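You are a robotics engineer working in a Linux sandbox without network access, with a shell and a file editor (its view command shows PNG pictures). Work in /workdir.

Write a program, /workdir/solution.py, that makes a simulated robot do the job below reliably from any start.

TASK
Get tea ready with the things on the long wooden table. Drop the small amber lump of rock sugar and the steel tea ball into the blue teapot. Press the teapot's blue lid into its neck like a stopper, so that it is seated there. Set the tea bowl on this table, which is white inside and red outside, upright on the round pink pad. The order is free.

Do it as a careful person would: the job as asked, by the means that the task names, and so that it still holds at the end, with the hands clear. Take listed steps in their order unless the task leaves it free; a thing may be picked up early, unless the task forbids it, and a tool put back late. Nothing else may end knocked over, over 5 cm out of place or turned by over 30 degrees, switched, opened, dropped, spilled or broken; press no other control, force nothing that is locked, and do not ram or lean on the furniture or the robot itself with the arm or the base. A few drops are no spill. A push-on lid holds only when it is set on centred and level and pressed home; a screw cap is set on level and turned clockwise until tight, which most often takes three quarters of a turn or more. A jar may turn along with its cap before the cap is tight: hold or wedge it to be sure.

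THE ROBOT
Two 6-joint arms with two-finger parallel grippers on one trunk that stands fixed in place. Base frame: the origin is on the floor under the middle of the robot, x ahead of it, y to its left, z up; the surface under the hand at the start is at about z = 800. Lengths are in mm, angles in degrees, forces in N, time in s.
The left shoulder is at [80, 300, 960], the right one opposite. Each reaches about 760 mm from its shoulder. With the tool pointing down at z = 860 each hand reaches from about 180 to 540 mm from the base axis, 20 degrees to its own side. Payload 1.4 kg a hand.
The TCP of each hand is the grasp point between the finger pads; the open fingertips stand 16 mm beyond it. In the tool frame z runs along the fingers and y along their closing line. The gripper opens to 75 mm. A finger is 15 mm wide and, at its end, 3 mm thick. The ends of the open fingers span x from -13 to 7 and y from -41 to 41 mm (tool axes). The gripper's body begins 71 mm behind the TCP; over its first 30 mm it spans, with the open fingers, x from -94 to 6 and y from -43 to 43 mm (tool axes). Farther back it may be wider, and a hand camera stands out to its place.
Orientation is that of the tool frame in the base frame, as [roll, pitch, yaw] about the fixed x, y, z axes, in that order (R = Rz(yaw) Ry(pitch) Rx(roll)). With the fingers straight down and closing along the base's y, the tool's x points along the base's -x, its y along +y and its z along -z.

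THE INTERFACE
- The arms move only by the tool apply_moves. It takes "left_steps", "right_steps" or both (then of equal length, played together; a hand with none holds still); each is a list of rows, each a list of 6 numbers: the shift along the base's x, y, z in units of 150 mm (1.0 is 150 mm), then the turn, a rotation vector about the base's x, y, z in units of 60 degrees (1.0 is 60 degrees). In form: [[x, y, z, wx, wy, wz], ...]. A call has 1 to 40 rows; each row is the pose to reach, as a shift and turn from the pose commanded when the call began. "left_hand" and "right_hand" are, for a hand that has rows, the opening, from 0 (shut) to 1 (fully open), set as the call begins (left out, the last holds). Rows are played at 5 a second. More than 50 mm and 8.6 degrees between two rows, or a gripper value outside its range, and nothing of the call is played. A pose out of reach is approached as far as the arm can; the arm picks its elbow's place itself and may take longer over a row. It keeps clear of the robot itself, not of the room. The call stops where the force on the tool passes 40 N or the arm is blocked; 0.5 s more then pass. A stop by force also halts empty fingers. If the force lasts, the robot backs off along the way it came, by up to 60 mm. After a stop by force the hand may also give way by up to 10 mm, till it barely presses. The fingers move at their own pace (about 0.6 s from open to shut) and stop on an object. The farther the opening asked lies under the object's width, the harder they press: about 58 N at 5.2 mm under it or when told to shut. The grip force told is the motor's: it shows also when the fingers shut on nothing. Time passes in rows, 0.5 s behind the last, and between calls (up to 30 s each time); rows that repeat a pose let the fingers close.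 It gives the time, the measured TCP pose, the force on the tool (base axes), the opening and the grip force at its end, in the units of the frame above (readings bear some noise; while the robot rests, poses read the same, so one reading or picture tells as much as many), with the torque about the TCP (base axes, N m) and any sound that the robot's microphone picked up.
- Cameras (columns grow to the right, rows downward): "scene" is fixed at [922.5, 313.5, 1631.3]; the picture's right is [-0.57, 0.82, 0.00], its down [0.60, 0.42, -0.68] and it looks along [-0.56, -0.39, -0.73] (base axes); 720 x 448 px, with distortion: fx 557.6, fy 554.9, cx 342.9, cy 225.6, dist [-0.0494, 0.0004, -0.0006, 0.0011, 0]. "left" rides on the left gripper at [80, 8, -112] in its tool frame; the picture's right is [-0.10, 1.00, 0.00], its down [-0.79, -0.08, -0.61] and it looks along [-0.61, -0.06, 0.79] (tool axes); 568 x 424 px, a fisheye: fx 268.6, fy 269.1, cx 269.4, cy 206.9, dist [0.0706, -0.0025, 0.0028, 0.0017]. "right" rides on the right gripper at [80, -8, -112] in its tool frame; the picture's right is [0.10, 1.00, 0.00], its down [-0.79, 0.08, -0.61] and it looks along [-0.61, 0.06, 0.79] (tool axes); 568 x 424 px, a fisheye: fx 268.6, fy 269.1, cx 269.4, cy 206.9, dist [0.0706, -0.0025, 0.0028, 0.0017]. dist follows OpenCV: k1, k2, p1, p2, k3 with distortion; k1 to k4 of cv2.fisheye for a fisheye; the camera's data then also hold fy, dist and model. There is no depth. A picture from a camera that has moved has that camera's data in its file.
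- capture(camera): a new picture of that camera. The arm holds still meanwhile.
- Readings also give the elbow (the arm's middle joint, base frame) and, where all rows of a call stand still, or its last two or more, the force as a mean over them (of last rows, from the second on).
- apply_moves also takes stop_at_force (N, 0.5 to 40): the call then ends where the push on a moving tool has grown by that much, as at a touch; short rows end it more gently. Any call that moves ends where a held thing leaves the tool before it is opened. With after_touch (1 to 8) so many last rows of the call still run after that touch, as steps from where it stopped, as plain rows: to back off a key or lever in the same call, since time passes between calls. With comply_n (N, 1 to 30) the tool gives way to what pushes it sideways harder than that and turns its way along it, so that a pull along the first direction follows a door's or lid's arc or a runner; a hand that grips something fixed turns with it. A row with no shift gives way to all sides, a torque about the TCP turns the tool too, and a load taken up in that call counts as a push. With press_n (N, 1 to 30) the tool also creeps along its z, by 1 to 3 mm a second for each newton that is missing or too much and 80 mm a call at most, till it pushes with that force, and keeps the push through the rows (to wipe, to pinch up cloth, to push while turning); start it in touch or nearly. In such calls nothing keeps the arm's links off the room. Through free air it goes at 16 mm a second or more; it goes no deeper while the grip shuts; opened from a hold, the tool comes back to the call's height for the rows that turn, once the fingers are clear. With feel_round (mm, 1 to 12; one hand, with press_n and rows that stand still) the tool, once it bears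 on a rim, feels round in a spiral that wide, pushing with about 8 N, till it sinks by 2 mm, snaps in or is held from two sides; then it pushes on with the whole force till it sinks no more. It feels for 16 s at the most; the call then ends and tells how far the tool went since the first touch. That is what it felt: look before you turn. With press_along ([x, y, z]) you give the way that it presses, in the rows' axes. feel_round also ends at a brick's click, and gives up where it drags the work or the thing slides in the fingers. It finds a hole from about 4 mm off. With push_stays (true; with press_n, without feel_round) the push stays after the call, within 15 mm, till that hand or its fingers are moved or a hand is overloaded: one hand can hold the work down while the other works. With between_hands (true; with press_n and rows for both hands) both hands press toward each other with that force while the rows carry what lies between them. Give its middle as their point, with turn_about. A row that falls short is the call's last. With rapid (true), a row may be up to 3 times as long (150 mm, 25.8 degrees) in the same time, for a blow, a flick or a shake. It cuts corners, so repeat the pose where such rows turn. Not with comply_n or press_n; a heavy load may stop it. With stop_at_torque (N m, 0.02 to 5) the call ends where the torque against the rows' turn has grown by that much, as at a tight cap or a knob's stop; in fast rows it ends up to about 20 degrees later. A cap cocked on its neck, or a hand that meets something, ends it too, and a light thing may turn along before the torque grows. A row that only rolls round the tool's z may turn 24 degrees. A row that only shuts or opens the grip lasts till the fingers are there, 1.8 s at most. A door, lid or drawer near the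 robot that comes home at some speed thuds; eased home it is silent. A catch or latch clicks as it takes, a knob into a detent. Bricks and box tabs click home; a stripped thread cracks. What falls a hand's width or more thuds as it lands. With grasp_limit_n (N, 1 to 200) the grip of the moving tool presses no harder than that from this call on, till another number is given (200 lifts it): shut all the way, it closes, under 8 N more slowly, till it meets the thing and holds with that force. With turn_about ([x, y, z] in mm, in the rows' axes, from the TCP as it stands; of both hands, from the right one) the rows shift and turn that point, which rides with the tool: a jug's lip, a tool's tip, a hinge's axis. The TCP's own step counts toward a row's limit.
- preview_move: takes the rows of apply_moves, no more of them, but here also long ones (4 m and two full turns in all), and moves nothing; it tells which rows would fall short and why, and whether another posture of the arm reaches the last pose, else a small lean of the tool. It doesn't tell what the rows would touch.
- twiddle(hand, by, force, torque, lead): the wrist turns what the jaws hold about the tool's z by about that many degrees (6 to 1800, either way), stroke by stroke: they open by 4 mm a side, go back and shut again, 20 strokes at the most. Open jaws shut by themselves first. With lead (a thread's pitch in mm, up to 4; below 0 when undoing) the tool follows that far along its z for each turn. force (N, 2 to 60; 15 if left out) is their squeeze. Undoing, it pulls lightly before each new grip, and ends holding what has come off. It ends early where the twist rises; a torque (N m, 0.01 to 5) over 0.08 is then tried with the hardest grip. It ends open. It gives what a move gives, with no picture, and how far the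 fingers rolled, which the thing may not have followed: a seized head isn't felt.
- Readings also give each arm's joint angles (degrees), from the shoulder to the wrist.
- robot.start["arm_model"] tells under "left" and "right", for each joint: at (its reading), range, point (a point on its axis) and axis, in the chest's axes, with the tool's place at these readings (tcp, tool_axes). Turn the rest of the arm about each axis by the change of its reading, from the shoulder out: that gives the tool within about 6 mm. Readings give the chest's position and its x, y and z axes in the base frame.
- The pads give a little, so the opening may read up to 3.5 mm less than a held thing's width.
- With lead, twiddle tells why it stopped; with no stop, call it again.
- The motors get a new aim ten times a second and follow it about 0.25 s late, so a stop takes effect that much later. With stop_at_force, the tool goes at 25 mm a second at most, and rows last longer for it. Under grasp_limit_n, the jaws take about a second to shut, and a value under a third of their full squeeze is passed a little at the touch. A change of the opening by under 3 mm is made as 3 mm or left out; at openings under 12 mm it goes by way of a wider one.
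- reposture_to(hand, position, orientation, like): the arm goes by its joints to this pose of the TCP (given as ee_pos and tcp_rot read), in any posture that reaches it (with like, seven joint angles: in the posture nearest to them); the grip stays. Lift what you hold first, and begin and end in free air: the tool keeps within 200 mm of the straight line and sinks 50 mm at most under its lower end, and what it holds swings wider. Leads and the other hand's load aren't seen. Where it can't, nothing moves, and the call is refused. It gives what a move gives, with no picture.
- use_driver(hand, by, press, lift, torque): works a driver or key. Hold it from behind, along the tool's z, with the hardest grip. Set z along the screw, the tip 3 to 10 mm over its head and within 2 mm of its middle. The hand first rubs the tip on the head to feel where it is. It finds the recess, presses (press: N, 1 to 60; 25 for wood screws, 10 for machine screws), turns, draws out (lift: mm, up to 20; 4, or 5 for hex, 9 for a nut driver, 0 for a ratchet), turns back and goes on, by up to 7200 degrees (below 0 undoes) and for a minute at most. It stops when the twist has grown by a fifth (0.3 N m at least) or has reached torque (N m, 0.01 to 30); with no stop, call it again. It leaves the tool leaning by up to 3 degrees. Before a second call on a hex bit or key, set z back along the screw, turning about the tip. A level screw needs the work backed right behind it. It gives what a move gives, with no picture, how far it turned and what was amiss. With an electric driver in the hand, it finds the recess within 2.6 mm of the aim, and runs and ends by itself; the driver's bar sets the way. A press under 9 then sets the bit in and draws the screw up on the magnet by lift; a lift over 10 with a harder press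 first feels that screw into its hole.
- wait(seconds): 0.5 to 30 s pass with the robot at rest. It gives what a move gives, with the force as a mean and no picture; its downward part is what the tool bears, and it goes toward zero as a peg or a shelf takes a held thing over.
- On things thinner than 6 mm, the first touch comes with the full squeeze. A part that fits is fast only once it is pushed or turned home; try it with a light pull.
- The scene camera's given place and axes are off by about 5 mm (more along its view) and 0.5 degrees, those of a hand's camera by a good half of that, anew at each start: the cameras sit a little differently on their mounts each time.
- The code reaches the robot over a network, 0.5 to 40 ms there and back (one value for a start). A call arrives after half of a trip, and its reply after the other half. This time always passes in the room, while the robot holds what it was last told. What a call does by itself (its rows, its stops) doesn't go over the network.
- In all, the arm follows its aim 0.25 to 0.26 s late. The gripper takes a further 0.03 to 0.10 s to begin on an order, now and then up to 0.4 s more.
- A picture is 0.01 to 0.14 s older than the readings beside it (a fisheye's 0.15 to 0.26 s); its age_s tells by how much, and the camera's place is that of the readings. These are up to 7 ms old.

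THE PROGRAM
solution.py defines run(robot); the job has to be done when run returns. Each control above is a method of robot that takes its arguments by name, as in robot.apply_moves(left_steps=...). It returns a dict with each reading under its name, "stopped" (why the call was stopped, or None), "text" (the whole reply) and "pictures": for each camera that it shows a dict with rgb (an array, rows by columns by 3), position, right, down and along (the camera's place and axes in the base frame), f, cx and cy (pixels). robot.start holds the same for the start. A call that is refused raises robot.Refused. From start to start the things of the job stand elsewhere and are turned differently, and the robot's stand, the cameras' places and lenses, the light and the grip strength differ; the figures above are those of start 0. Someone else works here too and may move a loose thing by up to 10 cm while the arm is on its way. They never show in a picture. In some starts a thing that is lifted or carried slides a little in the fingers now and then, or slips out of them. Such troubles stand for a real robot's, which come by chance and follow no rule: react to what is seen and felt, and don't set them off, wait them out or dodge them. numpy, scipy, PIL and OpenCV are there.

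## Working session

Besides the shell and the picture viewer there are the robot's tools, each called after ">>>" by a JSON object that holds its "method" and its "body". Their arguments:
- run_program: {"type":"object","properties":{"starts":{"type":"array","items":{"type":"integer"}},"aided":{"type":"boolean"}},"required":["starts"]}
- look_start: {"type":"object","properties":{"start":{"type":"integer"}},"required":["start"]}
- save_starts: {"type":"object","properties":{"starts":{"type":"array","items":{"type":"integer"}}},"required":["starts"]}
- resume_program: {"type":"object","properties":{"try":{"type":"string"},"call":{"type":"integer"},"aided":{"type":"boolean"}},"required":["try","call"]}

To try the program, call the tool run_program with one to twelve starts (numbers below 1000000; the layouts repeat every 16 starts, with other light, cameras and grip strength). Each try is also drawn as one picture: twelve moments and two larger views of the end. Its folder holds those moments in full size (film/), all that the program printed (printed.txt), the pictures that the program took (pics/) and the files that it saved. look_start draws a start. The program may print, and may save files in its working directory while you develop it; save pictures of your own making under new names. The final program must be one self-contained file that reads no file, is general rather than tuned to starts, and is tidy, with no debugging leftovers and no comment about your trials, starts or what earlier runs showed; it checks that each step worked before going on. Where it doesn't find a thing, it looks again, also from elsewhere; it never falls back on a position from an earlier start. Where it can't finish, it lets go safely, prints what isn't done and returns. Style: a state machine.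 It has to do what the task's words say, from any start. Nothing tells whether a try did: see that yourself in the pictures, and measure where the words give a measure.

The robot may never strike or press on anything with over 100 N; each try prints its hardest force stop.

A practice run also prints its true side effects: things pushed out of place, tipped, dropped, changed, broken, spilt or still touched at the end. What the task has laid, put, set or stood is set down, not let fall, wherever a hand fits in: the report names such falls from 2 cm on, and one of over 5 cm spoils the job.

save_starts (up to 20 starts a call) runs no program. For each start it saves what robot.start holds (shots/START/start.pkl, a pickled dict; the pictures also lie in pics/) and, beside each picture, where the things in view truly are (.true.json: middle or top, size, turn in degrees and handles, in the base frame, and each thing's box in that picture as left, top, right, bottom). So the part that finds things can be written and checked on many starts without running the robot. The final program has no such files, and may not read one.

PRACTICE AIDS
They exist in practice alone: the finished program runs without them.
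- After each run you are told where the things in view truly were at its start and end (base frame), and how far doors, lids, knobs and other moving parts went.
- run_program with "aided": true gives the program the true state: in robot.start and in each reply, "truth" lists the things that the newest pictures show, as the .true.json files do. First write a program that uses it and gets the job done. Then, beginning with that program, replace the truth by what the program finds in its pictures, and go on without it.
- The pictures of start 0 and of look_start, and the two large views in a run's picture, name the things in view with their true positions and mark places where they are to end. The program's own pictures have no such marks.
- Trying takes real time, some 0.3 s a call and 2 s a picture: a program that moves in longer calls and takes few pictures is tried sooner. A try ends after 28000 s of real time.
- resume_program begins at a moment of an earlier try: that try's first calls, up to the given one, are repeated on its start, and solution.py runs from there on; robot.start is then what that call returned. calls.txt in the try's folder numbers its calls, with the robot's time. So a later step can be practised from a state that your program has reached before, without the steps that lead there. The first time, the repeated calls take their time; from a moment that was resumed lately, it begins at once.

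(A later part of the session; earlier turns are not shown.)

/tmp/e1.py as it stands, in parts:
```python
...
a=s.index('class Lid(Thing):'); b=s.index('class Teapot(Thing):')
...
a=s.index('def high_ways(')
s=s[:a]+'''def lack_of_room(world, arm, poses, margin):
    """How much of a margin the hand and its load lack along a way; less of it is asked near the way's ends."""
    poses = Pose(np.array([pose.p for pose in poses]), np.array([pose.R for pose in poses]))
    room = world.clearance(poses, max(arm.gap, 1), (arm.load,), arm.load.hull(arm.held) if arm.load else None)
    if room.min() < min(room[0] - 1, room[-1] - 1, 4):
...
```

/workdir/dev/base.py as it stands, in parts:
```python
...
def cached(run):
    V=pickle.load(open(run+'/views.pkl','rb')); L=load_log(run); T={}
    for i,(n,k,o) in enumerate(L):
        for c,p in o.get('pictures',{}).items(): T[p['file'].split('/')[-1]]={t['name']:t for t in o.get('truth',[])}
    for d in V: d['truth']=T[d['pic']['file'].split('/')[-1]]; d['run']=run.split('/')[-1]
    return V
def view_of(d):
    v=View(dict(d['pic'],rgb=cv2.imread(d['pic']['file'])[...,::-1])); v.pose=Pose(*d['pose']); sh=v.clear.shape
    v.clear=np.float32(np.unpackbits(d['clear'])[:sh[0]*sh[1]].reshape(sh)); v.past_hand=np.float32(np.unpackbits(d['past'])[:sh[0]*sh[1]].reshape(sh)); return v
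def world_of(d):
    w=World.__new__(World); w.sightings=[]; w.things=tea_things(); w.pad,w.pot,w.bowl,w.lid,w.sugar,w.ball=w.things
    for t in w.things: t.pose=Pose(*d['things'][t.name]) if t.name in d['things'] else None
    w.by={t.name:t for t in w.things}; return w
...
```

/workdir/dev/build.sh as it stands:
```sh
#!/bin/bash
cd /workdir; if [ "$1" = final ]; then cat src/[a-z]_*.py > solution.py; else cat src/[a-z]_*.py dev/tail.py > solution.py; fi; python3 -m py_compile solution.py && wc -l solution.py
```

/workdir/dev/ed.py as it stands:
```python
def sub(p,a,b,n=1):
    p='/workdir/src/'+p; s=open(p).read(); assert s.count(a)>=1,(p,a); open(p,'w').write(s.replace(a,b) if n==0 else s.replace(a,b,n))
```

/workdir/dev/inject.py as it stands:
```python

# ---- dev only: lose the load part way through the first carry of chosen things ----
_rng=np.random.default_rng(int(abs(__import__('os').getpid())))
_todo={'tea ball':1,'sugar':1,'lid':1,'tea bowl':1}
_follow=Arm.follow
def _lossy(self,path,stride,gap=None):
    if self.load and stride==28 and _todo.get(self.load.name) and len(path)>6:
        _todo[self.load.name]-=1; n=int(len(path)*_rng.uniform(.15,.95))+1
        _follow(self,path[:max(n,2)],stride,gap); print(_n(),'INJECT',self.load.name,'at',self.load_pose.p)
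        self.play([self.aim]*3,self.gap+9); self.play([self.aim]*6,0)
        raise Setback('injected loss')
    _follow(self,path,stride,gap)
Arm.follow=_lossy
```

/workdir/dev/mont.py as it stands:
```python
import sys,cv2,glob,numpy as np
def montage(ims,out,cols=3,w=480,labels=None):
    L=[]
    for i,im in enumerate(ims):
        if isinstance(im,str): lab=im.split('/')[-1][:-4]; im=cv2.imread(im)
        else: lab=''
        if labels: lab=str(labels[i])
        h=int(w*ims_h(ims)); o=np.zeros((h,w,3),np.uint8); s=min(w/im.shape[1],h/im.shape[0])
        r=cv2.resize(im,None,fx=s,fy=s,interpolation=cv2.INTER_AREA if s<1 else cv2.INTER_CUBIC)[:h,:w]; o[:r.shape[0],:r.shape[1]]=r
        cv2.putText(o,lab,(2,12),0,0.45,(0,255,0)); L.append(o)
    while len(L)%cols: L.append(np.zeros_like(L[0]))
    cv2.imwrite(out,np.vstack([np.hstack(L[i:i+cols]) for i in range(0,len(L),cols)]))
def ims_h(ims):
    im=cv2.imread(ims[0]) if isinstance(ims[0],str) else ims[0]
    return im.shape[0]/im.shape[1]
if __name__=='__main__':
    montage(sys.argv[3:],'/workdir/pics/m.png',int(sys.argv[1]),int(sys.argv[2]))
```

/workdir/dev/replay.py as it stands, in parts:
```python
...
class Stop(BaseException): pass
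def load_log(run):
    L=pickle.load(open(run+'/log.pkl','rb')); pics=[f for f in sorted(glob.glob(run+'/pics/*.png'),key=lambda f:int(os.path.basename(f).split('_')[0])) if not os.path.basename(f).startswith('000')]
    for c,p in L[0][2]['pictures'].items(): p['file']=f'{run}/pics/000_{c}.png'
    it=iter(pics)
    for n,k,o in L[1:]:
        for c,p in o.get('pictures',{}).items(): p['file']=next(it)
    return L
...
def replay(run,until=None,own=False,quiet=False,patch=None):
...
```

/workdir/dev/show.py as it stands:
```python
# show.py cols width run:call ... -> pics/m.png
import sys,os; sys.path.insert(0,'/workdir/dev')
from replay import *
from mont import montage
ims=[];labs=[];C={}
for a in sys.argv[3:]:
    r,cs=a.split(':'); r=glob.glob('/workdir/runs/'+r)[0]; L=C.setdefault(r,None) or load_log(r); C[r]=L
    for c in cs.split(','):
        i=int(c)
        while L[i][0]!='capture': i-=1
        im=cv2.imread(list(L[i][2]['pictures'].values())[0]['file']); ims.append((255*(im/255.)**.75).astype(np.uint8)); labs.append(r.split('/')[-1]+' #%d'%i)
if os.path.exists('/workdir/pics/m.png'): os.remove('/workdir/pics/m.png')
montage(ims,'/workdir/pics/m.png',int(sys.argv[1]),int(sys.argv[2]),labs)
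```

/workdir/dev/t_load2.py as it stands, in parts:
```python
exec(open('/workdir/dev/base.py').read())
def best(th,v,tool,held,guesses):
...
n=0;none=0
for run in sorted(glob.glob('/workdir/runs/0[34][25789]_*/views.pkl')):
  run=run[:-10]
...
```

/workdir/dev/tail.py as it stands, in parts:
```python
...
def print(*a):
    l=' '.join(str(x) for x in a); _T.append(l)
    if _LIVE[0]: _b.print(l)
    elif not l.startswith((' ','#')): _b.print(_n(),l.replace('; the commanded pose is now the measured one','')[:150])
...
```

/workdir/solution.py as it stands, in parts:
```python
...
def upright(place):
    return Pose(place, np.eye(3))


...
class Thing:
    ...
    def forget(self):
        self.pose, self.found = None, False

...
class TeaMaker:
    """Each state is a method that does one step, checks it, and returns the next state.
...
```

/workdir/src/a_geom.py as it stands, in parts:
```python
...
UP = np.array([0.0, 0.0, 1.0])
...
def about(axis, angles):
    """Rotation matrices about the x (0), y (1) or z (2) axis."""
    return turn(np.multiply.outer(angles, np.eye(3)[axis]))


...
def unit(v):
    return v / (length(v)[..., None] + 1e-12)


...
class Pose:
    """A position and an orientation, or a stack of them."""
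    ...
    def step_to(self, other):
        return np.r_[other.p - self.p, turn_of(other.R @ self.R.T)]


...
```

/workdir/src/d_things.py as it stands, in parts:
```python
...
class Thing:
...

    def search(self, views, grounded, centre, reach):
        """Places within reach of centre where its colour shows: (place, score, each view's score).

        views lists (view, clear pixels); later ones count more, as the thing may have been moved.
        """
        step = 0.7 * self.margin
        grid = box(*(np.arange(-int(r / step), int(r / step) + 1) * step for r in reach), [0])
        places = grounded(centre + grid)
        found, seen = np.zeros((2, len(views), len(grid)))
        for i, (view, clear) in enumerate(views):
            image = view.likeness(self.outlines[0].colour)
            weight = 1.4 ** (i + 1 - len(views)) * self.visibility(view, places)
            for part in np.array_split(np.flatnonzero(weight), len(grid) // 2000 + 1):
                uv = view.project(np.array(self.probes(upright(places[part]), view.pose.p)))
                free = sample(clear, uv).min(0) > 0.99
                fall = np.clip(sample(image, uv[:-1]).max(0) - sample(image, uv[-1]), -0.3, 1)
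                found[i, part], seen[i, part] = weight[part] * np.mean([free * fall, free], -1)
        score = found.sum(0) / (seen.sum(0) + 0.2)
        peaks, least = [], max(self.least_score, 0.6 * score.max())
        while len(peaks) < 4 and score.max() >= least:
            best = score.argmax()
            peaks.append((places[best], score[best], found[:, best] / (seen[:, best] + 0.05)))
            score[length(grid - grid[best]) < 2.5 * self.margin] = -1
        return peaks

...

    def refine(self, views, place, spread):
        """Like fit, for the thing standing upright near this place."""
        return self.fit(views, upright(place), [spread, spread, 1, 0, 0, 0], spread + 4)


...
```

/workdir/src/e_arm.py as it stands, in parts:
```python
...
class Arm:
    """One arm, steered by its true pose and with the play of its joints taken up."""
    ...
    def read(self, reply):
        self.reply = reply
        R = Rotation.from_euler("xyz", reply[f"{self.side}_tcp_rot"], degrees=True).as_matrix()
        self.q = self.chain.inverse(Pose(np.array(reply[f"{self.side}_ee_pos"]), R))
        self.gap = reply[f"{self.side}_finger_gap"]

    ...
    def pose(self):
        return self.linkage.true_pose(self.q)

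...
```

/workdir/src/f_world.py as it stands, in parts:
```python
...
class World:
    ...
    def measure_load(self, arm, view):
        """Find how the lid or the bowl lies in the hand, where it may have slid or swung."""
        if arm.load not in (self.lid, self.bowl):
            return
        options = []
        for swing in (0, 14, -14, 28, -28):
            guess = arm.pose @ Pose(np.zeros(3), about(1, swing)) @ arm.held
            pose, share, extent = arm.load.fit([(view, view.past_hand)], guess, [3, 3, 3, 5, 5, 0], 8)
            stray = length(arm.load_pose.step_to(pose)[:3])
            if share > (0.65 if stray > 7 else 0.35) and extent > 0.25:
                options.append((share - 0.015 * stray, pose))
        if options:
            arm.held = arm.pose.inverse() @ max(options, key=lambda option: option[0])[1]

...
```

```bash
tail -n +12 /tmp/bash_jobs.1000/d98e33a374c0/stdout
```

```text
042_start3004 108 tea bowl old 0.86 [-0. -2. -2.  1.  1. -0.] new 0.93 [-4. -2. -1.  2.  1.  5.]
042_start3004 113 tea bowl old 0.88 [ 0. -0. -0. -0.  0.  0.] new 0.95 [-3.  0.  0. -0.  0.  5.]
042_start3007 109 tea bowl old 0.81 [ 2. -0. -3.  0.  1. -0.] new 0.95 [ 2. -5. -4. -0.  1. -0.]
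042_start3007 115 tea bowl old none new none
042_start3007 122 tea bowl old none new 0.93 [  5.  -4. -11.   0.  -4.   0.]
042_start3007 125 tea bowl old none new 0.85 [  4.  -2. -12.   1.  -4.  -0.]
042_start3007 127 tea bowl old none new 0.94 [  5.  -3. -13.   1.  -4.   4.]
042_start3007 133 tea bowl old none new none
042_start3007 136 tea bowl old none new 0.96 [  6.  -3. -13.   1.  -4.   5.]
042_start3007 138 tea bowl old none new 0.83 [  4.  -2. -13.   2.  -3.  -0.]
042_start3007 143 tea bowl old none new 0.89 [  4.  -3. -11.   0.  -4.   0.]
042_start3007 146 tea bowl old none new 0.91 [  3.  -3. -12.   1.  -3.  -0.]
042_start3007 148 tea bowl old none new 0.91 [  3.  -2. -13.   2.  -3.  -0.]
042_start3007 154 tea bowl old 0.48 [ 1.  3. -4.  2.  4.  0.] new 0.87 [  3.  -3. -11.   0.  -3.   0.]
042_start3007 182 tea bowl old 0.56 [-2.  2. -4.  1.  1. -0.] new 0.80 [ 0. -4. -5.  0.  0. -0.]
293
```

```bash
cd /workdir; cat > /tmp/e7.py <<'EOF'
exec(open('/workdir/dev/ed.py').read())
sub('f_world.py','''        options = []
        for swing in (0, 14, -14, 28, -28):
            guess = arm.pose @ Pose(np.zeros(3), about(1, swing)) @ arm.held
''','''        options, outward_and_down = [], unit(arm.pose.R[:, 2] - UP)
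        for slide, swing in itertools.product((0, 8, 16) if arm.load is self.bowl else (0,), (0, 14, -14, 28, -28)):
            guess = Pose(arm.pose.p + slide * outward_and_down, arm.pose.R @ about(1, swing)) @ arm.held
''')
EOF
python3 /tmp/e7.py; cat > dev/t_load3.py <<'EOF'
exec(open('/workdir/dev/base.py').read())
class A:
    load_pose=Arm.load_pose
for run in sorted(glob.glob('/workdir/runs/'+sys.argv[1]+'/views.pkl')):
  run=run[:-10]; out=[]
  for d in cached(run):
    if d['load']=='tea bowl' and d['tool']:
        w=world_of(d); v=view_of(d); a=A(); a.pose=Pose(*d['tool']); a.held=Pose(*d['held']); a.load=w.bowl; b=a.load_pose; t0=time.time()
        w.measure_load(a,v); out.append('%d:%s z%.0f t%.0f'%(d['call'],b.step_to(a.load_pose)[:3].round().astype(int),a.load_pose.p[2],a.load_pose.tilt))
  print(run[-13:],' | '.join(out).replace('  ',' '),'%.1fs'%(time.time()-t0),flush=True)
EOF
timeout 560 python3 dev/t_load3.py '0[34][25789]_*'
```

```text
s/035_start66 102:[ 2 -1 -3] z834 t0 | 104:[1 0 0] z840 t2 | 108:[-3 -1 0] z817 t1 0.2s
s/035_start67 101:[0 1 2] z834 t4 | 103:[ 6 -1 -1] z836 t4 | 108:[0 0 0] z819 t0 0.2s
s/035_start68 109:[1 2 1] z831 t3 | 111:[ 3 4 -7] z830 t3 | 115:[3 0 0] z817 t2 0.2s
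s/035_start69 114:[1 5 2] z833 t4 | 116:[ 1 1 -1] z838 t2 | 123:[1 0 0] z817 t1 0.2s
s/035_start70 107:[ 3 -1 -1] z833 t3 | 109:[1 0 0] z833 t3 | 113:[ 1 -1 0] z816 t1 0.2s
s/035_start71 93:[ 4 -3 0] z833 t1 | 95:[0 0 0] z849 t1 | 98:[0 0 0] z816 t1 0.2s
s/037_start72 108:[-2 -3 -2] z831 t1 | 110:[0 0 0] z839 t2 | 115:[0 0 0] z817 t1 0.2s
s/037_start73 106:[ 2 0 -1] z831 t2 | 108:[0 2 0] z857 t2 | 116:[0 0 0] z821 t1 0.2s
s/037_start74 106:[ 1 0 -3] z832 t2 | 108:[ 1 -1 -2] z854 t2 | 116:[1 1 0] z813 t0 0.2s
s/037_start75 109:[ 4 0 -2] z832 t3 | 111:[-1 0 -5] z838 t2 | 118:[1 1 0] z818 t1 0.2s
s/037_start76 117:[-1 -5 1] z831 t1 | 119:[0 0 0] z848 t2 | 126:[-3 1 1] z817 t0 0.1s
s/037_start77 110:[-2 5 -1] z833 t1 | 112:[0 0 0] z833 t3 | 119:[0 0 0] z817 t0 0.1s
038_start2000 104:[5 0 1] z828 t1 | 106:[-1 0 0] z827 t3 | 109:[3 1 0] z816 t1 0.2s
038_start2001 103:[-3 2 5] z841 t3 | 105:[-1 0 0] z844 t1 | 109:[0 0 0] z816 t1 0.2s
038_start2002 138:[-2 1 -1] z831 t2 | 140:[ 2 0 -1] z843 t1 | 146:[0 0 0] z816 t1 0.2s
038_start2003 117:[2 1 2] z831 t4 | 119:[ 3 2 -1] z838 t1 | 125:[0 0 0] z820 t1 0.2s
038_start2004 140:[-1 3 -1] z833 t2 | 142:[0 0 0] z841 t2 | 148:[0 0 0] z817 t1 0.2s
038_start2005 114:[ 1 0 -2] z831 t1 | 116:[ 1 1 -6] z820 t4 | 122:[ 1 0 -1] z817 t1 0.2s
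039_start2006 109:[ 4 -1 -1] z833 t2 0.2s
039_start2007 109:[ 2 1 -2] z833 t1 | 111:[ 5 0 -3] z850 t4 | 118:[ 2 -1 -1] z819 t1 0.2s
039_start2008 113:[-6 1 1] z831 t3 | 115:[0 0 0] z837 t2 | 119:[ 2 -1 0] z816 t1 0.2s
039_start2009 109:[ 1 -3 -2] z831 t2 | 111:[-3 0 1] z857 t1 | 120:[0 0 0] z817 t1 0.2s
039_start2010 131:[ 1 0 -1] z831 t2 | 133:[ 3 2 -1] z846 t1 | 140:[1 1 0] z819 t1 0.2s
039_start2011 104:[ 1 0 -3] z835 t3 | 106:[ 3 2 -1] z839 t2 | 109:[0 0 0] z818 t1 0.2s
042_start3004 108:[ 0 -2 -2] z833 t2 | 113:[-3 0 0] z855 t0 | 121:[0 0 0] z816 t1 0.2s
042_start3007 109:[ 2 -3 -4] z832 t1 | 115:[ 5 -1 -13] z838 t5 | 122:[ 5 -4 -11] z816 t6 | 125:[ 4 -3 -13] z816 t3 | 127:[ 5 -3 -13] z816 t3 | 133:[ 5 -3 -11] z815 t5 | 136:[ 5 -3 -13] z816 t3 | 138:[ 4 -2 -13] z836 t3 | 143:[ 4 -4 -11] z815 t6 | 146:[ 4 -3 -12] z816 t2 | 148:[ 4 -2 -13] z827 t3 | 154:[ 4 -4 -11] z815 t6 | 157:[ 3 -6 -8] z816 t2 | 165:[ 0 1 -1] z799 t1 | 182:[ 0 -4 -5] z827 t0 | 186:[-4 -2 0] z839 t2 | 189:[1 0 0] z817 t1 0.2s
042_start3009 111:[-2 2 1] z839 t2 | 116:[ 3 3 -1] z862 t4 | 120:[1 0 0] z816 t1 0.2s
042_start3012 135:[1 3 1] z831 t3 | 140:[1 0 0] z851 t1 | 145:[0 0 0] z816 t0 0.2s
042_start3014 110:[ 4 0 -3] z833 t2 | 116:[ 5 3 -1] z852 t6 | 123:[ 2 -2 0] z815 t1 0.2s
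042_start3015 124:[-3 -1 -1] z833 t1 | 128:[-3 0 0] z850 t1 | 131:[1 0 0] z816 t1 0.2s
```

```bash
cd /workdir; cat dev/topple.py; cat > dev/x_lid.py <<'EOF'

# ---- dev only: resume with only the (fallen) lid to do ----
_survey=TeaMaker.survey
def survey(self):
    _survey(self); w=self.world
    self.done|={w.ball,w.sugar}; del self.jobs[w.bowl]
    w.lid.forget(); w.lid.tried=[upright(np.zeros(3))]
    return self.choose
TeaMaker.survey=survey
EOF
dev/build.sh; cat dev/x_lid.py >> solution.py
```

```text
# ---- dev only: lid alone; it is lost over the teapot's shoulder until it has toppled once ----
_rng=np.random.default_rng(int(abs(__import__('os').getpid())))
_left=[4]
_init=TeaMaker.__init__
def _i(self,robot): _init(self,robot); w=self.world; self.done|={w.ball,w.sugar}; del self.jobs[w.bowl]
TeaMaker.__init__=_i
TeaMaker.MOST_SETBACKS=14
_follow=Arm.follow
def _lossy(self,path,stride,gap=None):
    M=_R[-1]
    if M.was_toppled: _left[0]=0
    if self.load and stride==28 and _left[0] and len(path)>6:
        d=np.array([apart((self.linkage.true_pose(q)@self.held).p,M.world.pot.pose.p) for q in path]); r=_rng.uniform(38,80)
        if d.min()<r:
            _left[0]-=1; n=int(np.argmax(d<r))+1
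            _follow(self,path[:max(n,2)],stride,gap); print(_n(),'INJECT',self.load.name,'at',self.load_pose.p,'r %.0f'%d[n-1])
            self.play([self.aim]*3,self.gap+9); self.play([self.aim]*6,0)
            raise Setback('injected loss')
    _follow(self,path,stride,gap)
Arm.follow=_lossy
1841 solution.py
```

>>> {"method": "resume_program", "body": {"try": "034_start1", "call": 29}}

```text
start 1: the program ran to its end; ended at 232 s after 98 calls; force stops 0; side effects: none; picture: runs/043_start1/film.png
truly, at the start (base frame, mm): rock sugar lump middle [526.0, 119.0, 808.0], turned -22.0 degrees; teapot middle [470.0, -130.0, 858.0], turned 90.0 degrees; filled tea ball middle [427.0, 188.0, 832.0], turned 170.0 degrees; teapot lid middle [489.0, -327.0, 827.0], turned 50.0 degrees; tea bowl middle [337.0, -71.0, 827.0], turned -90.0 degrees; quilted pot pad middle [740.0, -115.0, 807.0]
truly, at the end (base frame, mm): rock sugar lump middle [526.0, 119.0, 808.0], turned -22.0 degrees; teapot middle [470.0, -130.0, 858.0], turned 90.0 degrees; filled tea ball middle [427.0, 188.0, 832.0], turned 170.0 degrees; teapot lid middle [470.0, -134.0, 931.0], turned 107.0 degrees; tea bowl middle [326.0, -91.0, 827.0], turned -91.0 degrees; quilted pot pad middle [740.0, -115.0, 807.0]
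resumed True []
#95 END calls 96 cpu 40 MB 360
```

>>> {"method": "resume_program", "body": {"try": "034_start3", "call": 49}}

```text
start 3: the program ran to its end; ended at 253 s after 93 calls; force stops 0; side effects: none; picture: runs/044_start3/film.png
truly, at the start (base frame, mm): rock sugar lump middle [587.0, 213.0, 808.0], turned 61.0 degrees; teapot middle [446.0, 46.0, 858.0], turned 89.0 degrees; filled tea ball middle [477.0, 294.0, 832.0], turned -102.0 degrees; teapot lid middle [451.0, -220.0, 827.0], turned -122.0 degrees; tea bowl middle [290.0, 90.0, 827.0], turned 90.0 degrees; quilted pot pad middle [690.0, -15.0, 807.0]
truly, at the end (base frame, mm): rock sugar lump middle [587.0, 213.0, 808.0], turned 61.0 degrees; teapot middle [446.0, 46.0, 858.0], turned 89.0 degrees; filled tea ball middle [477.0, 294.0, 832.0], turned -102.0 degrees; teapot lid middle [446.0, 43.0, 931.0], turned 4.0 degrees; tea bowl middle [290.0, 90.0, 827.0], turned 90.0 degrees; quilted pot pad middle [701.0, -13.0, 807.0]
resumed True []
#90 END calls 91 cpu 32 MB 338
```

>>> {"method": "resume_program", "body": {"try": "034_start5", "call": 27}}

```text
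start 5: the program ran to its end; ended at 214 s after 99 calls; force stops 0; side effects: none; picture: runs/045_start5/film.png
truly, at the start (base frame, mm): rock sugar lump middle [477.0, 270.0, 808.0], turned -93.0 degrees; teapot middle [420.0, 29.0, 858.0], turned 90.0 degrees; filled tea ball middle [399.0, 262.0, 832.0], turned 36.0 degrees; teapot lid middle [445.0, -259.0, 827.0], turned 44.0 degrees; tea bowl middle [269.0, -73.0, 827.0], turned 171.0 degrees; quilted pot pad middle [690.0, -65.0, 807.0]
truly, at the end (base frame, mm): rock sugar lump middle [477.0, 270.0, 808.0], turned -93.0 degrees; teapot middle [420.0, 29.0, 858.0], turned 90.0 degrees; filled tea ball middle [399.0, 262.0, 832.0], turned 36.0 degrees; teapot lid middle [420.0, 28.0, 931.0], turned 46.0 degrees; tea bowl middle [269.0, -73.0, 827.0], turned 171.0 degrees; quilted pot pad middle [692.0, -65.0, 807.0]
resumed True []
#96 END calls 97 cpu 30 MB 321
```

>>> {"method": "resume_program", "body": {"try": "034_start7", "call": 53}}

```text
start 7: the program ran to its end; ended at 317 s after 131 calls; force stops 0; side effects: brew pot lid was dropped, not set down; brew pot lid was not pressed home; picture: runs/046_start7/film.png
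truly, at the start (base frame, mm): rock sugar lump middle [382.0, 350.0, 808.0], turned 149.0 degrees; teapot middle [420.0, 193.0, 858.0], turned 90.0 degrees; filled tea ball middle [367.0, 425.0, 832.0], turned -147.0 degrees; teapot lid middle [437.0, -163.0, 827.0], turned 58.0 degrees; tea bowl middle [276.0, 150.0, 827.0], turned 2.0 degrees; quilted pot pad middle [690.0, 35.0, 807.0]
truly, at the end (base frame, mm): rock sugar lump middle [382.0, 350.0, 808.0], turned 149.0 degrees; teapot middle [420.0, 193.0, 858.0], turned 90.0 degrees; filled tea ball middle [367.0, 425.0, 832.0], turned -147.0 degrees; teapot lid middle [588.0, 64.0, 836.0], turned 20.0 degrees; tea bowl middle [276.0, 150.0, 827.0], turned 2.0 degrees; quilted pot pad middle [690.0, 35.0, 807.0]
resumed True []
#51 Setback: the lid is nowhere to be seen
#89 Setback: the lid is nowhere to be seen
#127 Setback: the lid is nowhere to be seen
#128 Not done: the lid is not known to be seated in the teapot's neck.
#128 END calls 129 cpu 36 MB 356
```

```bash
cd /workdir; cut -c1-200 runs/046_start7/trace.txt | grep -v " look "; grep -E "locate lid|STATE" runs/034_start7/trace.txt | cut -c1-170 | sed -n 1,40p; python3 dev/show.py 3 560 046_start7:16,18,21,23,25,27,29,36
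```

```text
#0 STATE survey None
   #13 locate pad 5 True [678.1  32.9 794.6]   (0.80 0.40 3.0)
   #13 locate teapot 5 True [420.4 191.4 801.4]   (0.39 0.69 9.2)
   #13 locate tea bowl 5 True [275.6 152.6 801.1]   (0.77 0.89 2.5)
   #13 locate lid 5 False    
   #13 locate sugar 5 True [384.2 354.3 800.1]   (0.72 0.85 2.4)
   #13 locate tea ball 5 True [370.  430.7 799.9]   (0.66 0.67 3.0) (0.48 0.33 2.0 @617,72)
#13 STATE choose None
#14 STATE search lid
   #25 covered False
   #25 locate lid 5 False    
   #36 covered False
   #36 locate lid 5 False    
   #51 covered False
   #51 locate lid 7 False    
Setback: the lid is nowhere to be seen
#51 STATE recover lid
#51 STATE choose lid
#52 STATE search lid
   #63 covered False
   #63 locate lid 5 False    
   #74 covered False
   #74 locate lid 5 False    
   #89 covered False
   #89 locate lid 7 False    
Setback: the lid is nowhere to be seen
#89 STATE recover lid
#89 STATE choose lid
#90 STATE search lid
   #101 covered False
   #101 locate lid 5 False    
   #112 covered False
   #112 locate lid 5 False    
   #127 covered False
   #127 locate lid 7 False    
Setback: the lid is nowhere to be seen
#127 STATE recover lid
#127 STATE choose lid
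Not done: the lid is not known to be seated in the teapot's neck.
END calls 129 cpu 36 MB 356
#0 STATE survey None
   #13 locate lid 5 True [ 439.1 -162.8  800.9]   (0.85 0.81 4.6)
#13 STATE choose None
#14 STATE fetch lid
   #16 locate lid 1 True [ 440.1 -164.5  801.1]  [ 1.  -1.7  0.2] (K 0.60 1.0) (0.73 0.58 1.0)
   #18 locate lid 1 True [ 440.4 -165.2  801.4]  [ 0.4 -0.7  0.3] (K 0.53 1.0) (0.72 0.60 1.0)
   #20 locate lid 1 True [ 440.7 -165.6  801.7]  [ 0.2 -0.5  0.4] (K 0.45 0.9) (0.70 0.64 0.9)
#22 STATE carry lid
#23 STATE seat lid
#26 STATE recover lid
#28 STATE choose lid
   #30 locate lid 1 False    (0.83 0.88 1.0 @620,24) (0.83 0.77 1.0 @620,24) (0.76 0.88 1.0 @620,24) (0.68 0.83 1.0 @620,24)
#30 STATE search lid
   #33 locate lid 2 True [621.6  24.9 816.4]   (0.83 0.86 1.5) (0.78 0.88 1.0) (0.72 0.87 1.0) (0.55 0.62 0.5)
#33 STATE choose lid
#35 STATE fetch lid
   #37 locate lid 1 True [625.2  22.2 815.6]  [ 3.6 -2.7 -0.9] (K 0.48 1.0) (0.68 0.68 1.0)
   #39 locate lid 1 True [620.4  24.5 815.4]  [-4.7  2.2 -0.1] (K 0.37 1.0) (0.72 0.37 1.0)
   #45 locate lid 1 True [620.1  24.6 815.4]  [-0.3  0.2 -0.1] (K 0.48 0.9) (0.72 0.46 0.9)
#48 STATE carry lid
#49 STATE seat lid
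#52 STATE recover lid
#54 STATE choose lid
   #56 locate lid 1 False    
#56 STATE search lid
   #59 locate lid 2 False    
   #61 locate lid 3 True [611.4  51.7 857.2] tilt 140  (0.47 0.27 1.5 @609,49)
#61 STATE choose lid
#63 STATE fetch lid
   #65 locate lid 1 True [612.6  54.8 857.3] tilt 140 [1.2 3.1 0.1] 
   #67 locate lid 1 True [612.4  55.  857.3] tilt 140 [-0.2  0.2  0. ] 
   #70 locate lid 1 False    
   #71 locate lid 2 True [612.7  54.8 857.6] tilt 140 [ 0.2 -0.3  0.3] 
#75 STATE carry lid
#75 STATE turn_over lid
#85 STATE choose lid
   #87 locate lid 1 False    (0.79 0.89 0.6 @334,38) (0.75 0.00 0.6 @368,22) (0.69 0.95 0.6 @334,38)
#87 STATE search lid
   #90 locate lid 2 True [335.9  38.6 802. ]   (0.87 0.85 1.6) (0.82 0.84 1.6) (0.65 0.88 1.0) (0.53 0.87 1.0)
#90 STATE choose lid
```

View /workdir/pics/m.png

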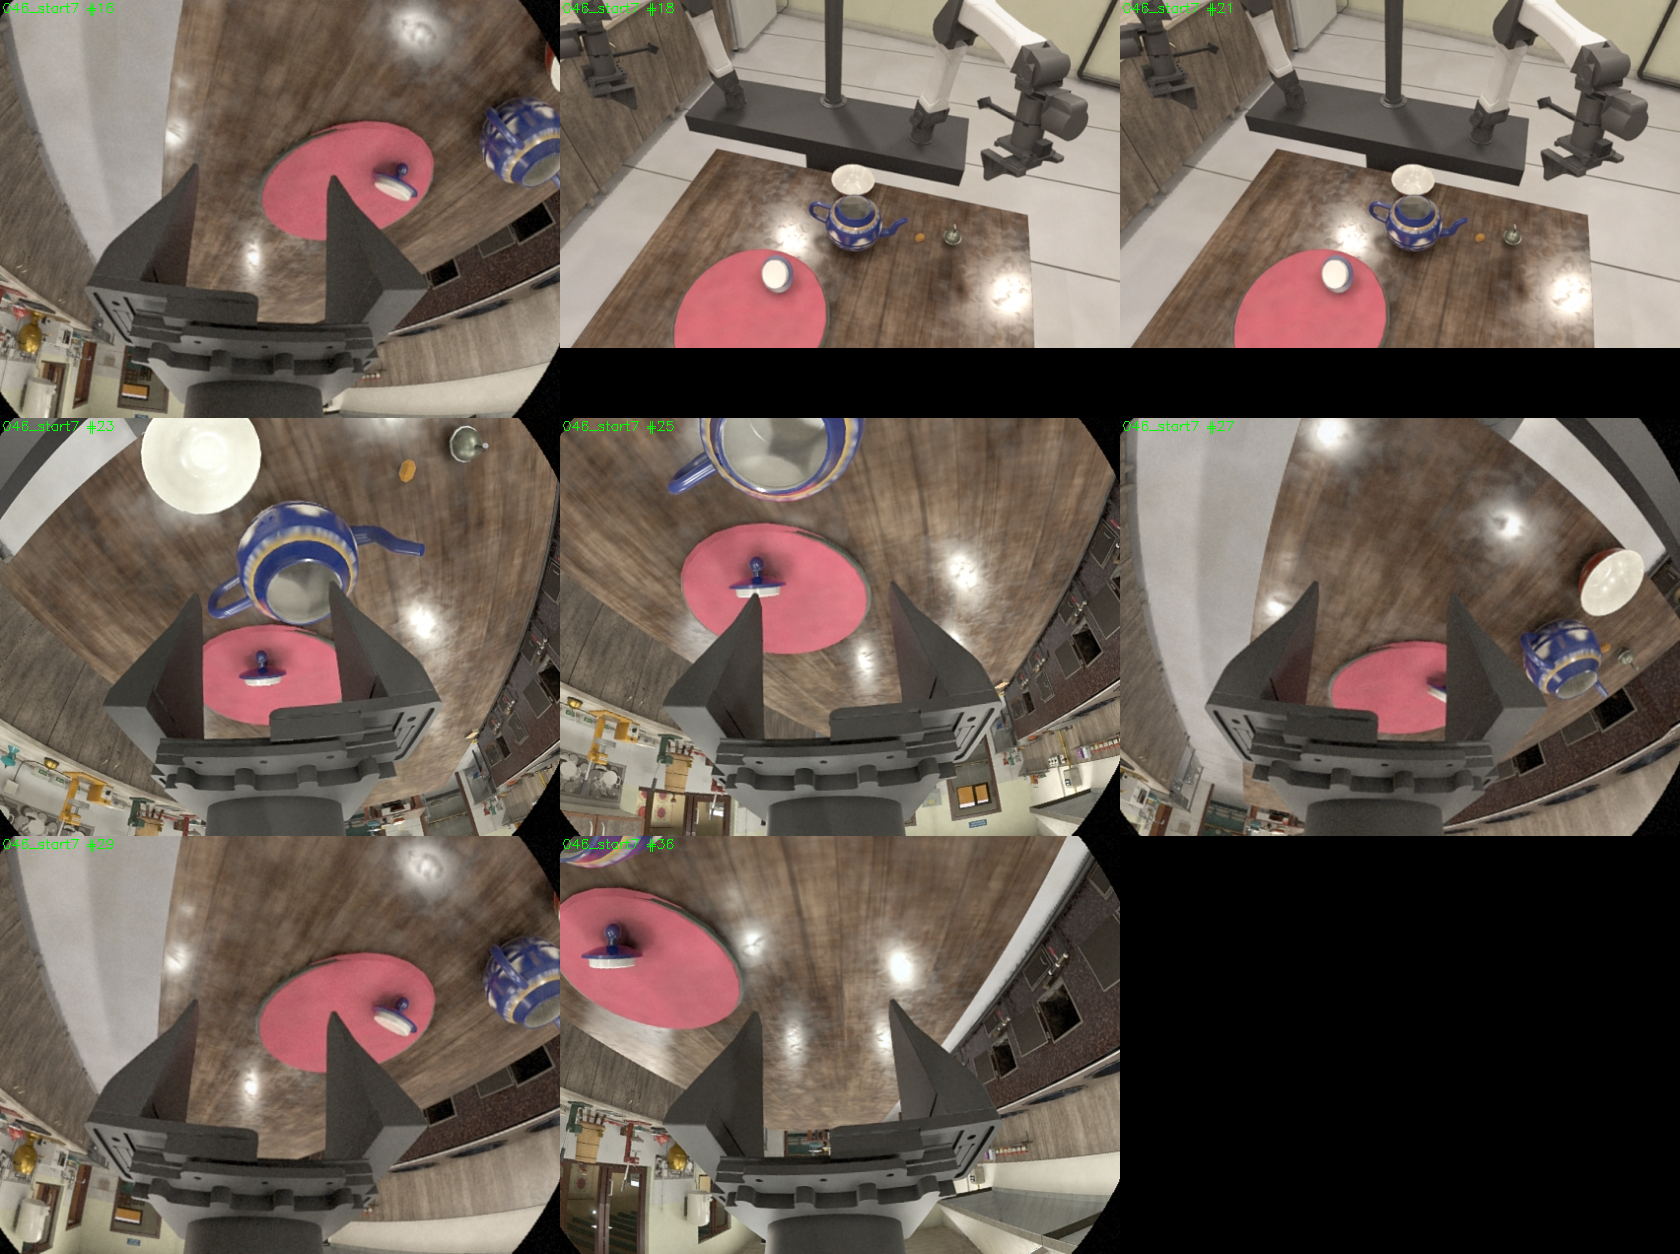

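```bash
cd /workdir; cat > /tmp/e8.py <<'EOF'
exec(open('/workdir/dev/ed.py').read())
sub('d_things.py','''    def search(self, views, grounded, centre, reach):''','''    def is_promising(self, score):
        return score >= self.least_score

    def search(self, views, grounded, centre, reach):''')
sub('d_things.py','''        peaks, least = [], max(self.least_score, 0.6 * score.max())
        while len(peaks) < 4 and score.max() >= least:
''','''        peaks, least = [], 0.6 * score.max()
        while len(peaks) < 4 and score.max() >= least and self.is_promising(score.max()):
''')
sub('d_things.py','''    def refine(self, views, place, spread):
        if self.may_have_fallen:''','''    def is_promising(self, score):
        """After a fall it may show less of its colour."""
        return super().is_promising(2 * score if self.may_have_fallen else score)

    def refine(self, views, place, spread):
        if self.may_have_fallen:''')
EOF
python3 /tmp/e8.py; cat > dev/t_resume.py <<'EOF'
# replays a resumed run's pictures through the present finder: prints every locate of the chosen thing during 'search'
import sys; sys.path.insert(0,'/workdir/dev')
from replay import *
import replay as RP
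def load(run):
    L=pickle.load(open(run+'/log.pkl','rb')); pics=sorted(glob.glob(run+'/pics/*.png'),key=lambda f:int(os.path.basename(f).split('_')[0]))
    n=sum(len(o.get('pictures',{})) for _,_,o in L); it=iter(pics[-n:])
    for _,k,o in L:
        for c,p in o.get('pictures',{}).items(): p['file']=next(it); assert c in p['file'],(c,p['file'])
    return L
RP.load_log=load
for run in sys.argv[2:]:
    def patch(G):
        exec(open('/workdir/dev/'+sys.argv[1]).read(),G); M=G['TeaMaker']; W=G['World']; f=W.find; P=G['print']
        G['print']=lambda *a: P(*a) if 'search' in str(a) or (G['_R'][-1].thing and 'locate' in str(a)) else None
        def find(self,things,views):
            if f(self,things,views) and 'start7' in run: things[1].forget(); return False
            return things[1].found
        W.find=find
        def fetch(self): raise Stop()
        M.fetch=fetch
    print(run); replay(os.path.abspath(run),until=52,patch=patch)
EOF
python3 dev/t_resume.py x_lid.py runs/043_start1 runs/044_start3 runs/045_start5 runs/046_start7; grep -h "locate lid [57]" runs/04[345]*/trace.txt | cut -c1-160
```

```text
runs/043_start1
#14 STATE search lid
   #25 locate lid 5 True [ 618.6 -297.6  841.6] tilt 139  
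runs/044_start3
#14 STATE search lid
   #25 locate lid 5 True [514.3 -43.7 843.9] tilt 123  
runs/045_start5
#14 STATE search lid
   #25 locate lid 5 True [ 508.  -167.2  841. ] tilt 134  (0.47 0.29 2.7 @512,-149)
runs/046_start7
#14 STATE search lid
   #25 locate lid 5 True [606.9  55.5 856.2] tilt 135  
   #36 locate lid 5 True [608.8  53.3 854.8] tilt 134  
   #51 locate lid 7 True [607.1  52.1 854.1] tilt 134  
#52 STATE search lid
   #13 locate lid 5 False    
   #25 locate lid 5 True [ 618.6 -297.6  841.6] tilt 139  
   #58 locate lid 5 True [380.6  49.7 801.7]   (0.88 0.78 3.5) (0.76 0.81 3.5) (0.65 0.75 3.2) (0.62 0.80 3.5)
   #13 locate lid 5 False    
   #25 locate lid 5 True [514.3 -43.7 843.9] tilt 123  
   #59 locate lid 5 True [325.7 -24.2 801.8]   (0.88 0.82 2.8) (0.69 0.81 2.4) (0.66 0.88 2.4) (0.65 0.84 3.2)
   #13 locate lid 5 False    
   #25 locate lid 5 True [ 508.  -167.2  841. ] tilt 134  (0.47 0.29 2.7 @512,-149)
   #63 locate lid 5 True [ 358.5 -146.4  801.6]   (0.88 0.82 2.4) (0.78 0.82 2.4) (0.59 0.82 2.4)
```

```bash
cd /workdir; dev/build.sh; cat dev/x_lid.py >> solution.py
```

```text
1848 solution.py
```

>>> {"method": "resume_program", "body": {"try": "034_start7", "call": 53}}

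```text
start 7: the program ran to its end; ended at 260 s after 92 calls; force stops 0; side effects: none; picture: runs/047_start7/film.png
truly, at the start (base frame, mm): rock sugar lump middle [382.0, 350.0, 808.0], turned 149.0 degrees; teapot middle [420.0, 193.0, 858.0], turned 90.0 degrees; filled tea ball middle [367.0, 425.0, 832.0], turned -147.0 degrees; teapot lid middle [437.0, -163.0, 827.0], turned 58.0 degrees; tea bowl middle [276.0, 150.0, 827.0], turned 2.0 degrees; quilted pot pad middle [690.0, 35.0, 807.0]
truly, at the end (base frame, mm): rock sugar lump middle [382.0, 350.0, 808.0], turned 149.0 degrees; teapot middle [420.0, 193.0, 858.0], turned 90.0 degrees; filled tea ball middle [367.0, 425.0, 832.0], turned -147.0 degrees; teapot lid middle [420.0, 188.0, 931.0], turned 50.0 degrees; tea bowl middle [276.0, 150.0, 827.0], turned 2.0 degrees; quilted pot pad middle [690.0, 35.0, 807.0]
resumed True []
#89 END calls 90 cpu 28 MB 368
```

```bash
cd /workdir; sed -i "s/if self.load and stride==28 and _todo.get(self.load.name) and len(path)>6:/if self.load and stride==28 and _todo.get(self.load.name) and len(path)>6 and (self.load.name!='tea bowl' or _rng.random()<.45):/" dev/inject.py; dev/build.sh; cat dev/inject.py >> solution.py
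```

```text
1848 solution.py
```

>>> {"method": "run_program", "body": {"starts": [2,6,8,11,13,14], "aided": true}}

```text
start 2: the program ran to its end; ended at 522 s after 298 calls; force stops 0; side effects: none; picture: runs/048_start2/film.png
truly, at the start (base frame, mm): rock sugar lump middle [438.0, 73.0, 808.0], turned 68.0 degrees; teapot middle [466.0, -118.0, 858.0], turned -96.0 degrees; filled tea ball middle [292.0, 78.0, 832.0], turned 172.0 degrees; teapot lid middle [571.0, -446.0, 827.0], turned -96.0 degrees; tea bowl middle [318.0, -95.0, 827.0], turned 86.0 degrees; quilted pot pad middle [740.0, -215.0, 807.0]
truly, at the end (base frame, mm): teapot middle [471.0, -200.0, 858.0], turned -96.0 degrees; teapot lid middle [472.0, -198.0, 931.0], turned 93.0 degrees; tea bowl middle [731.0, -219.0, 842.0], turned 55.0 degrees; quilted pot pad middle [740.0, -215.0, 807.0]
#30 Setback: injected loss
#61 Setback: the right arm has stopped: stopped in row 1 (right hand): the held thing left the tool
#118 Setback: injected loss
#175 Setback: injected loss
#257 Setback: injected loss
#298 END calls 299 cpu 79 MB 366

start 6: the program ran to its end; ended at 663 s after 391 calls; force stops 0; side effects: none; picture: runs/048_start6/film.png
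truly, at the start (base frame, mm): rock sugar lump middle [595.0, 346.0, 808.0], turned -85.0 degrees; teapot middle [435.0, 153.0, 858.0], turned 96.0 degrees; filled tea ball middle [478.0, 320.0, 832.0], turned -176.0 degrees; teapot lid middle [400.0, -214.0, 827.0], turned 36.0 degrees; tea bowl middle [290.0, 125.0, 827.0], turned 90.0 degrees; quilted pot pad middle [690.0, 35.0, 807.0]
truly, at the end (base frame, mm): teapot middle [434.0, 153.0, 858.0], turned 96.0 degrees; teapot lid middle [434.0, 150.0, 931.0], turned 16.0 degrees; tea bowl middle [674.0, 22.0, 842.0], turned 41.0 degrees; quilted pot pad middle [690.0, 35.0, 807.0]
#32 Setback: injected loss
#77 Setback: the sugar lies at another angle
#97 Setback: injected loss
#163 Setback: injected loss
#247 Setback: the lid has moved
#263 Setback: injected loss
#280 Setback: the tea bowl lies at another angle
#346 Setback: the lid does not sit right
#361 Setback: the lid does not sit right
#391 END calls 392 cpu 92 MB 387

start 8: the program ran to its end; ended at 879 s after 525 calls; force stops 1, the hardest at 42 N; side effects: brew pot tipped; brew pot was pushed out of place; picture: runs/048_start8/film.png
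truly, at the start (base frame, mm): rock sugar lump middle [559.0, 279.0, 808.0], turned -59.0 degrees; teapot middle [470.0, 75.0, 858.0], turned 90.0 degrees; filled tea ball middle [453.0, 267.0, 832.0], turned 100.0 degrees; teapot lid middle [446.0, -112.0, 827.0], turned 163.0 degrees; tea bowl middle [328.0, 91.0, 827.0], turned 100.0 degrees; quilted pot pad middle [740.0, 85.0, 807.0]
truly, at the end (base frame, mm): rock sugar lump middle [559.0, 279.0, 808.0], turned -59.0 degrees; teapot middle [411.0, 31.0, 866.0], turned 145.0 degrees; filled tea ball middle [355.0, -26.0, 826.0], turned -60.0 degrees; teapot lid middle [446.0, -112.0, 827.0], turned 163.0 degrees; tea bowl middle [723.0, 84.0, 842.0], turned 113.0 degrees; quilted pot pad middle [740.0, 85.0, 807.0]
#27 Setback: injected loss
#59 Setback: the left arm has stopped: stopped in row 5 (left hand): the held thing left the tool
#99 Setback: the teapot is not where it was
#112 Setback: the teapot is not where it was
#125 Setback: the teapot is not where it was
#138 Setback: the teapot is not where it was
#144 Setback: the left arm has stopped: stopped in row 5 (left hand): the force on the tool passed its limit at 42 N (the readings are from after the stop)
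#153 Setback: the tea ball does not sit right
#203 Setback: the teapot is nowhere to be seen
#219 Setback: injected loss
#236 Setback: the tea bowl lies at another angle
#241 Setback: something has moved
#281 Setback: the teapot is nowhere to be seen
#290 Setback: the left arm has stopped: stopped in row 5 (left hand): the held thing left the tool
#372 Setback: the teapot is nowhere to be seen
#410 Setback: the teapot is nowhere to be seen
#448 Setback: the teapot is nowhere to be seen
#486 Setback: the teapot is nowhere to be seen
#524 Setback: the teapot is nowhere to be seen
#525 Not done: the tea ball is not known to be in the teapot.
#525 Not done: the sugar is not known to be in the teapot.
#525 Not done: the lid is not known to be seated in the teapot's neck.
#525 END calls 526 cpu 133 MB 384

start 11: the program ran to its end; ended at 576 s after 321 calls; force stops 0; side effects: tea ball on the floor; picture: runs/048_start11/film.png
truly, at the start (base frame, mm): rock sugar lump middle [411.0, 401.0, 808.0], turned 82.0 degrees; teapot middle [420.0, 95.0, 858.0], turned 90.0 degrees; filled tea ball middle [407.0, 293.0, 832.0], turned -11.0 degrees; teapot lid middle [455.0, -95.0, 827.0], turned 0.0 degrees; tea bowl middle [267.0, 78.0, 827.0], turned 80.0 degrees; quilted pot pad middle [690.0, -15.0, 807.0]
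truly, at the end (base frame, mm): teapot middle [420.0, 94.0, 858.0], turned 91.0 degrees; teapot lid middle [420.0, 92.0, 931.0], turned 21.0 degrees; tea bowl middle [677.0, -24.0, 842.0], turned 63.0 degrees; quilted pot pad middle [690.0, -15.0, 807.0]
#30 Setback: injected loss
#88 Setback: injected loss
#142 Setback: injected loss
#168 Setback: the lid has moved
#174 Setback: the lid is not where it was
#182 Setback: the tea bowl has moved
#202 Setback: injected loss
#321 END calls 322 cpu 84 MB 403

start 13: the program ran to its end; ended at 438 s after 252 calls; force stops 0; side effects: tea ball on the floor; picture: runs/048_start13/film.png
truly, at the start (base frame, mm): rock sugar lump middle [508.0, 69.0, 808.0], turned -145.0 degrees; teapot middle [482.0, -121.0, 858.0], turned 87.0 degrees; filled tea ball middle [350.0, -33.0, 832.0], turned 117.0 degrees; teapot lid middle [517.0, -410.0, 827.0], turned 29.0 degrees; tea bowl middle [318.0, -164.0, 827.0], turned -78.0 degrees; quilted pot pad middle [740.0, -115.0, 807.0]
truly, at the end (base frame, mm): teapot middle [483.0, -121.0, 858.0], turned 87.0 degrees; filled tea ball middle [384.0, -152.0, 17.0], turned -96.0 degrees; teapot lid middle [484.0, -124.0, 931.0], turned 69.0 degrees; tea bowl middle [722.0, -111.0, 842.0], turned 36.0 degrees; quilted pot pad middle [740.0, -115.0, 807.0]
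#28 Setback: injected loss
#90 Setback: injected loss
#144 Setback: injected loss
#206 Setback: injected loss
#223 Setback: the tea bowl lies at another angle
#252 END calls 253 cpu 64 MB 364

start 14: the program ran to its end; ended at 464 s after 269 calls; force stops 0; side effects: none; picture: runs/048_start14/film.png
truly, at the start (base frame, mm): rock sugar lump middle [631.0, 336.0, 808.0], turned -141.0 degrees; teapot middle [481.0, 79.0, 858.0], turned -88.0 degrees; filled tea ball middle [330.0, 190.0, 832.0], turned -114.0 degrees; teapot lid middle [465.0, -172.0, 827.0], turned -143.0 degrees; tea bowl middle [315.0, 53.0, 827.0], turned -3.0 degrees; quilted pot pad middle [740.0, 85.0, 807.0]
truly, at the end (base frame, mm): teapot middle [499.0, 51.0, 858.0], turned -104.0 degrees; teapot lid middle [498.0, 52.0, 931.0], turned -131.0 degrees; tea bowl middle [719.0, 84.0, 842.0], turned -101.0 degrees; quilted pot pad middle [740.0, 85.0, 807.0]
#29 Setback: injected loss
#79 Setback: injected loss
#156 Setback: injected loss
#224 Setback: injected loss
#241 Setback: the tea bowl lies at another angle
#269 END calls 270 cpu 61 MB 337
```

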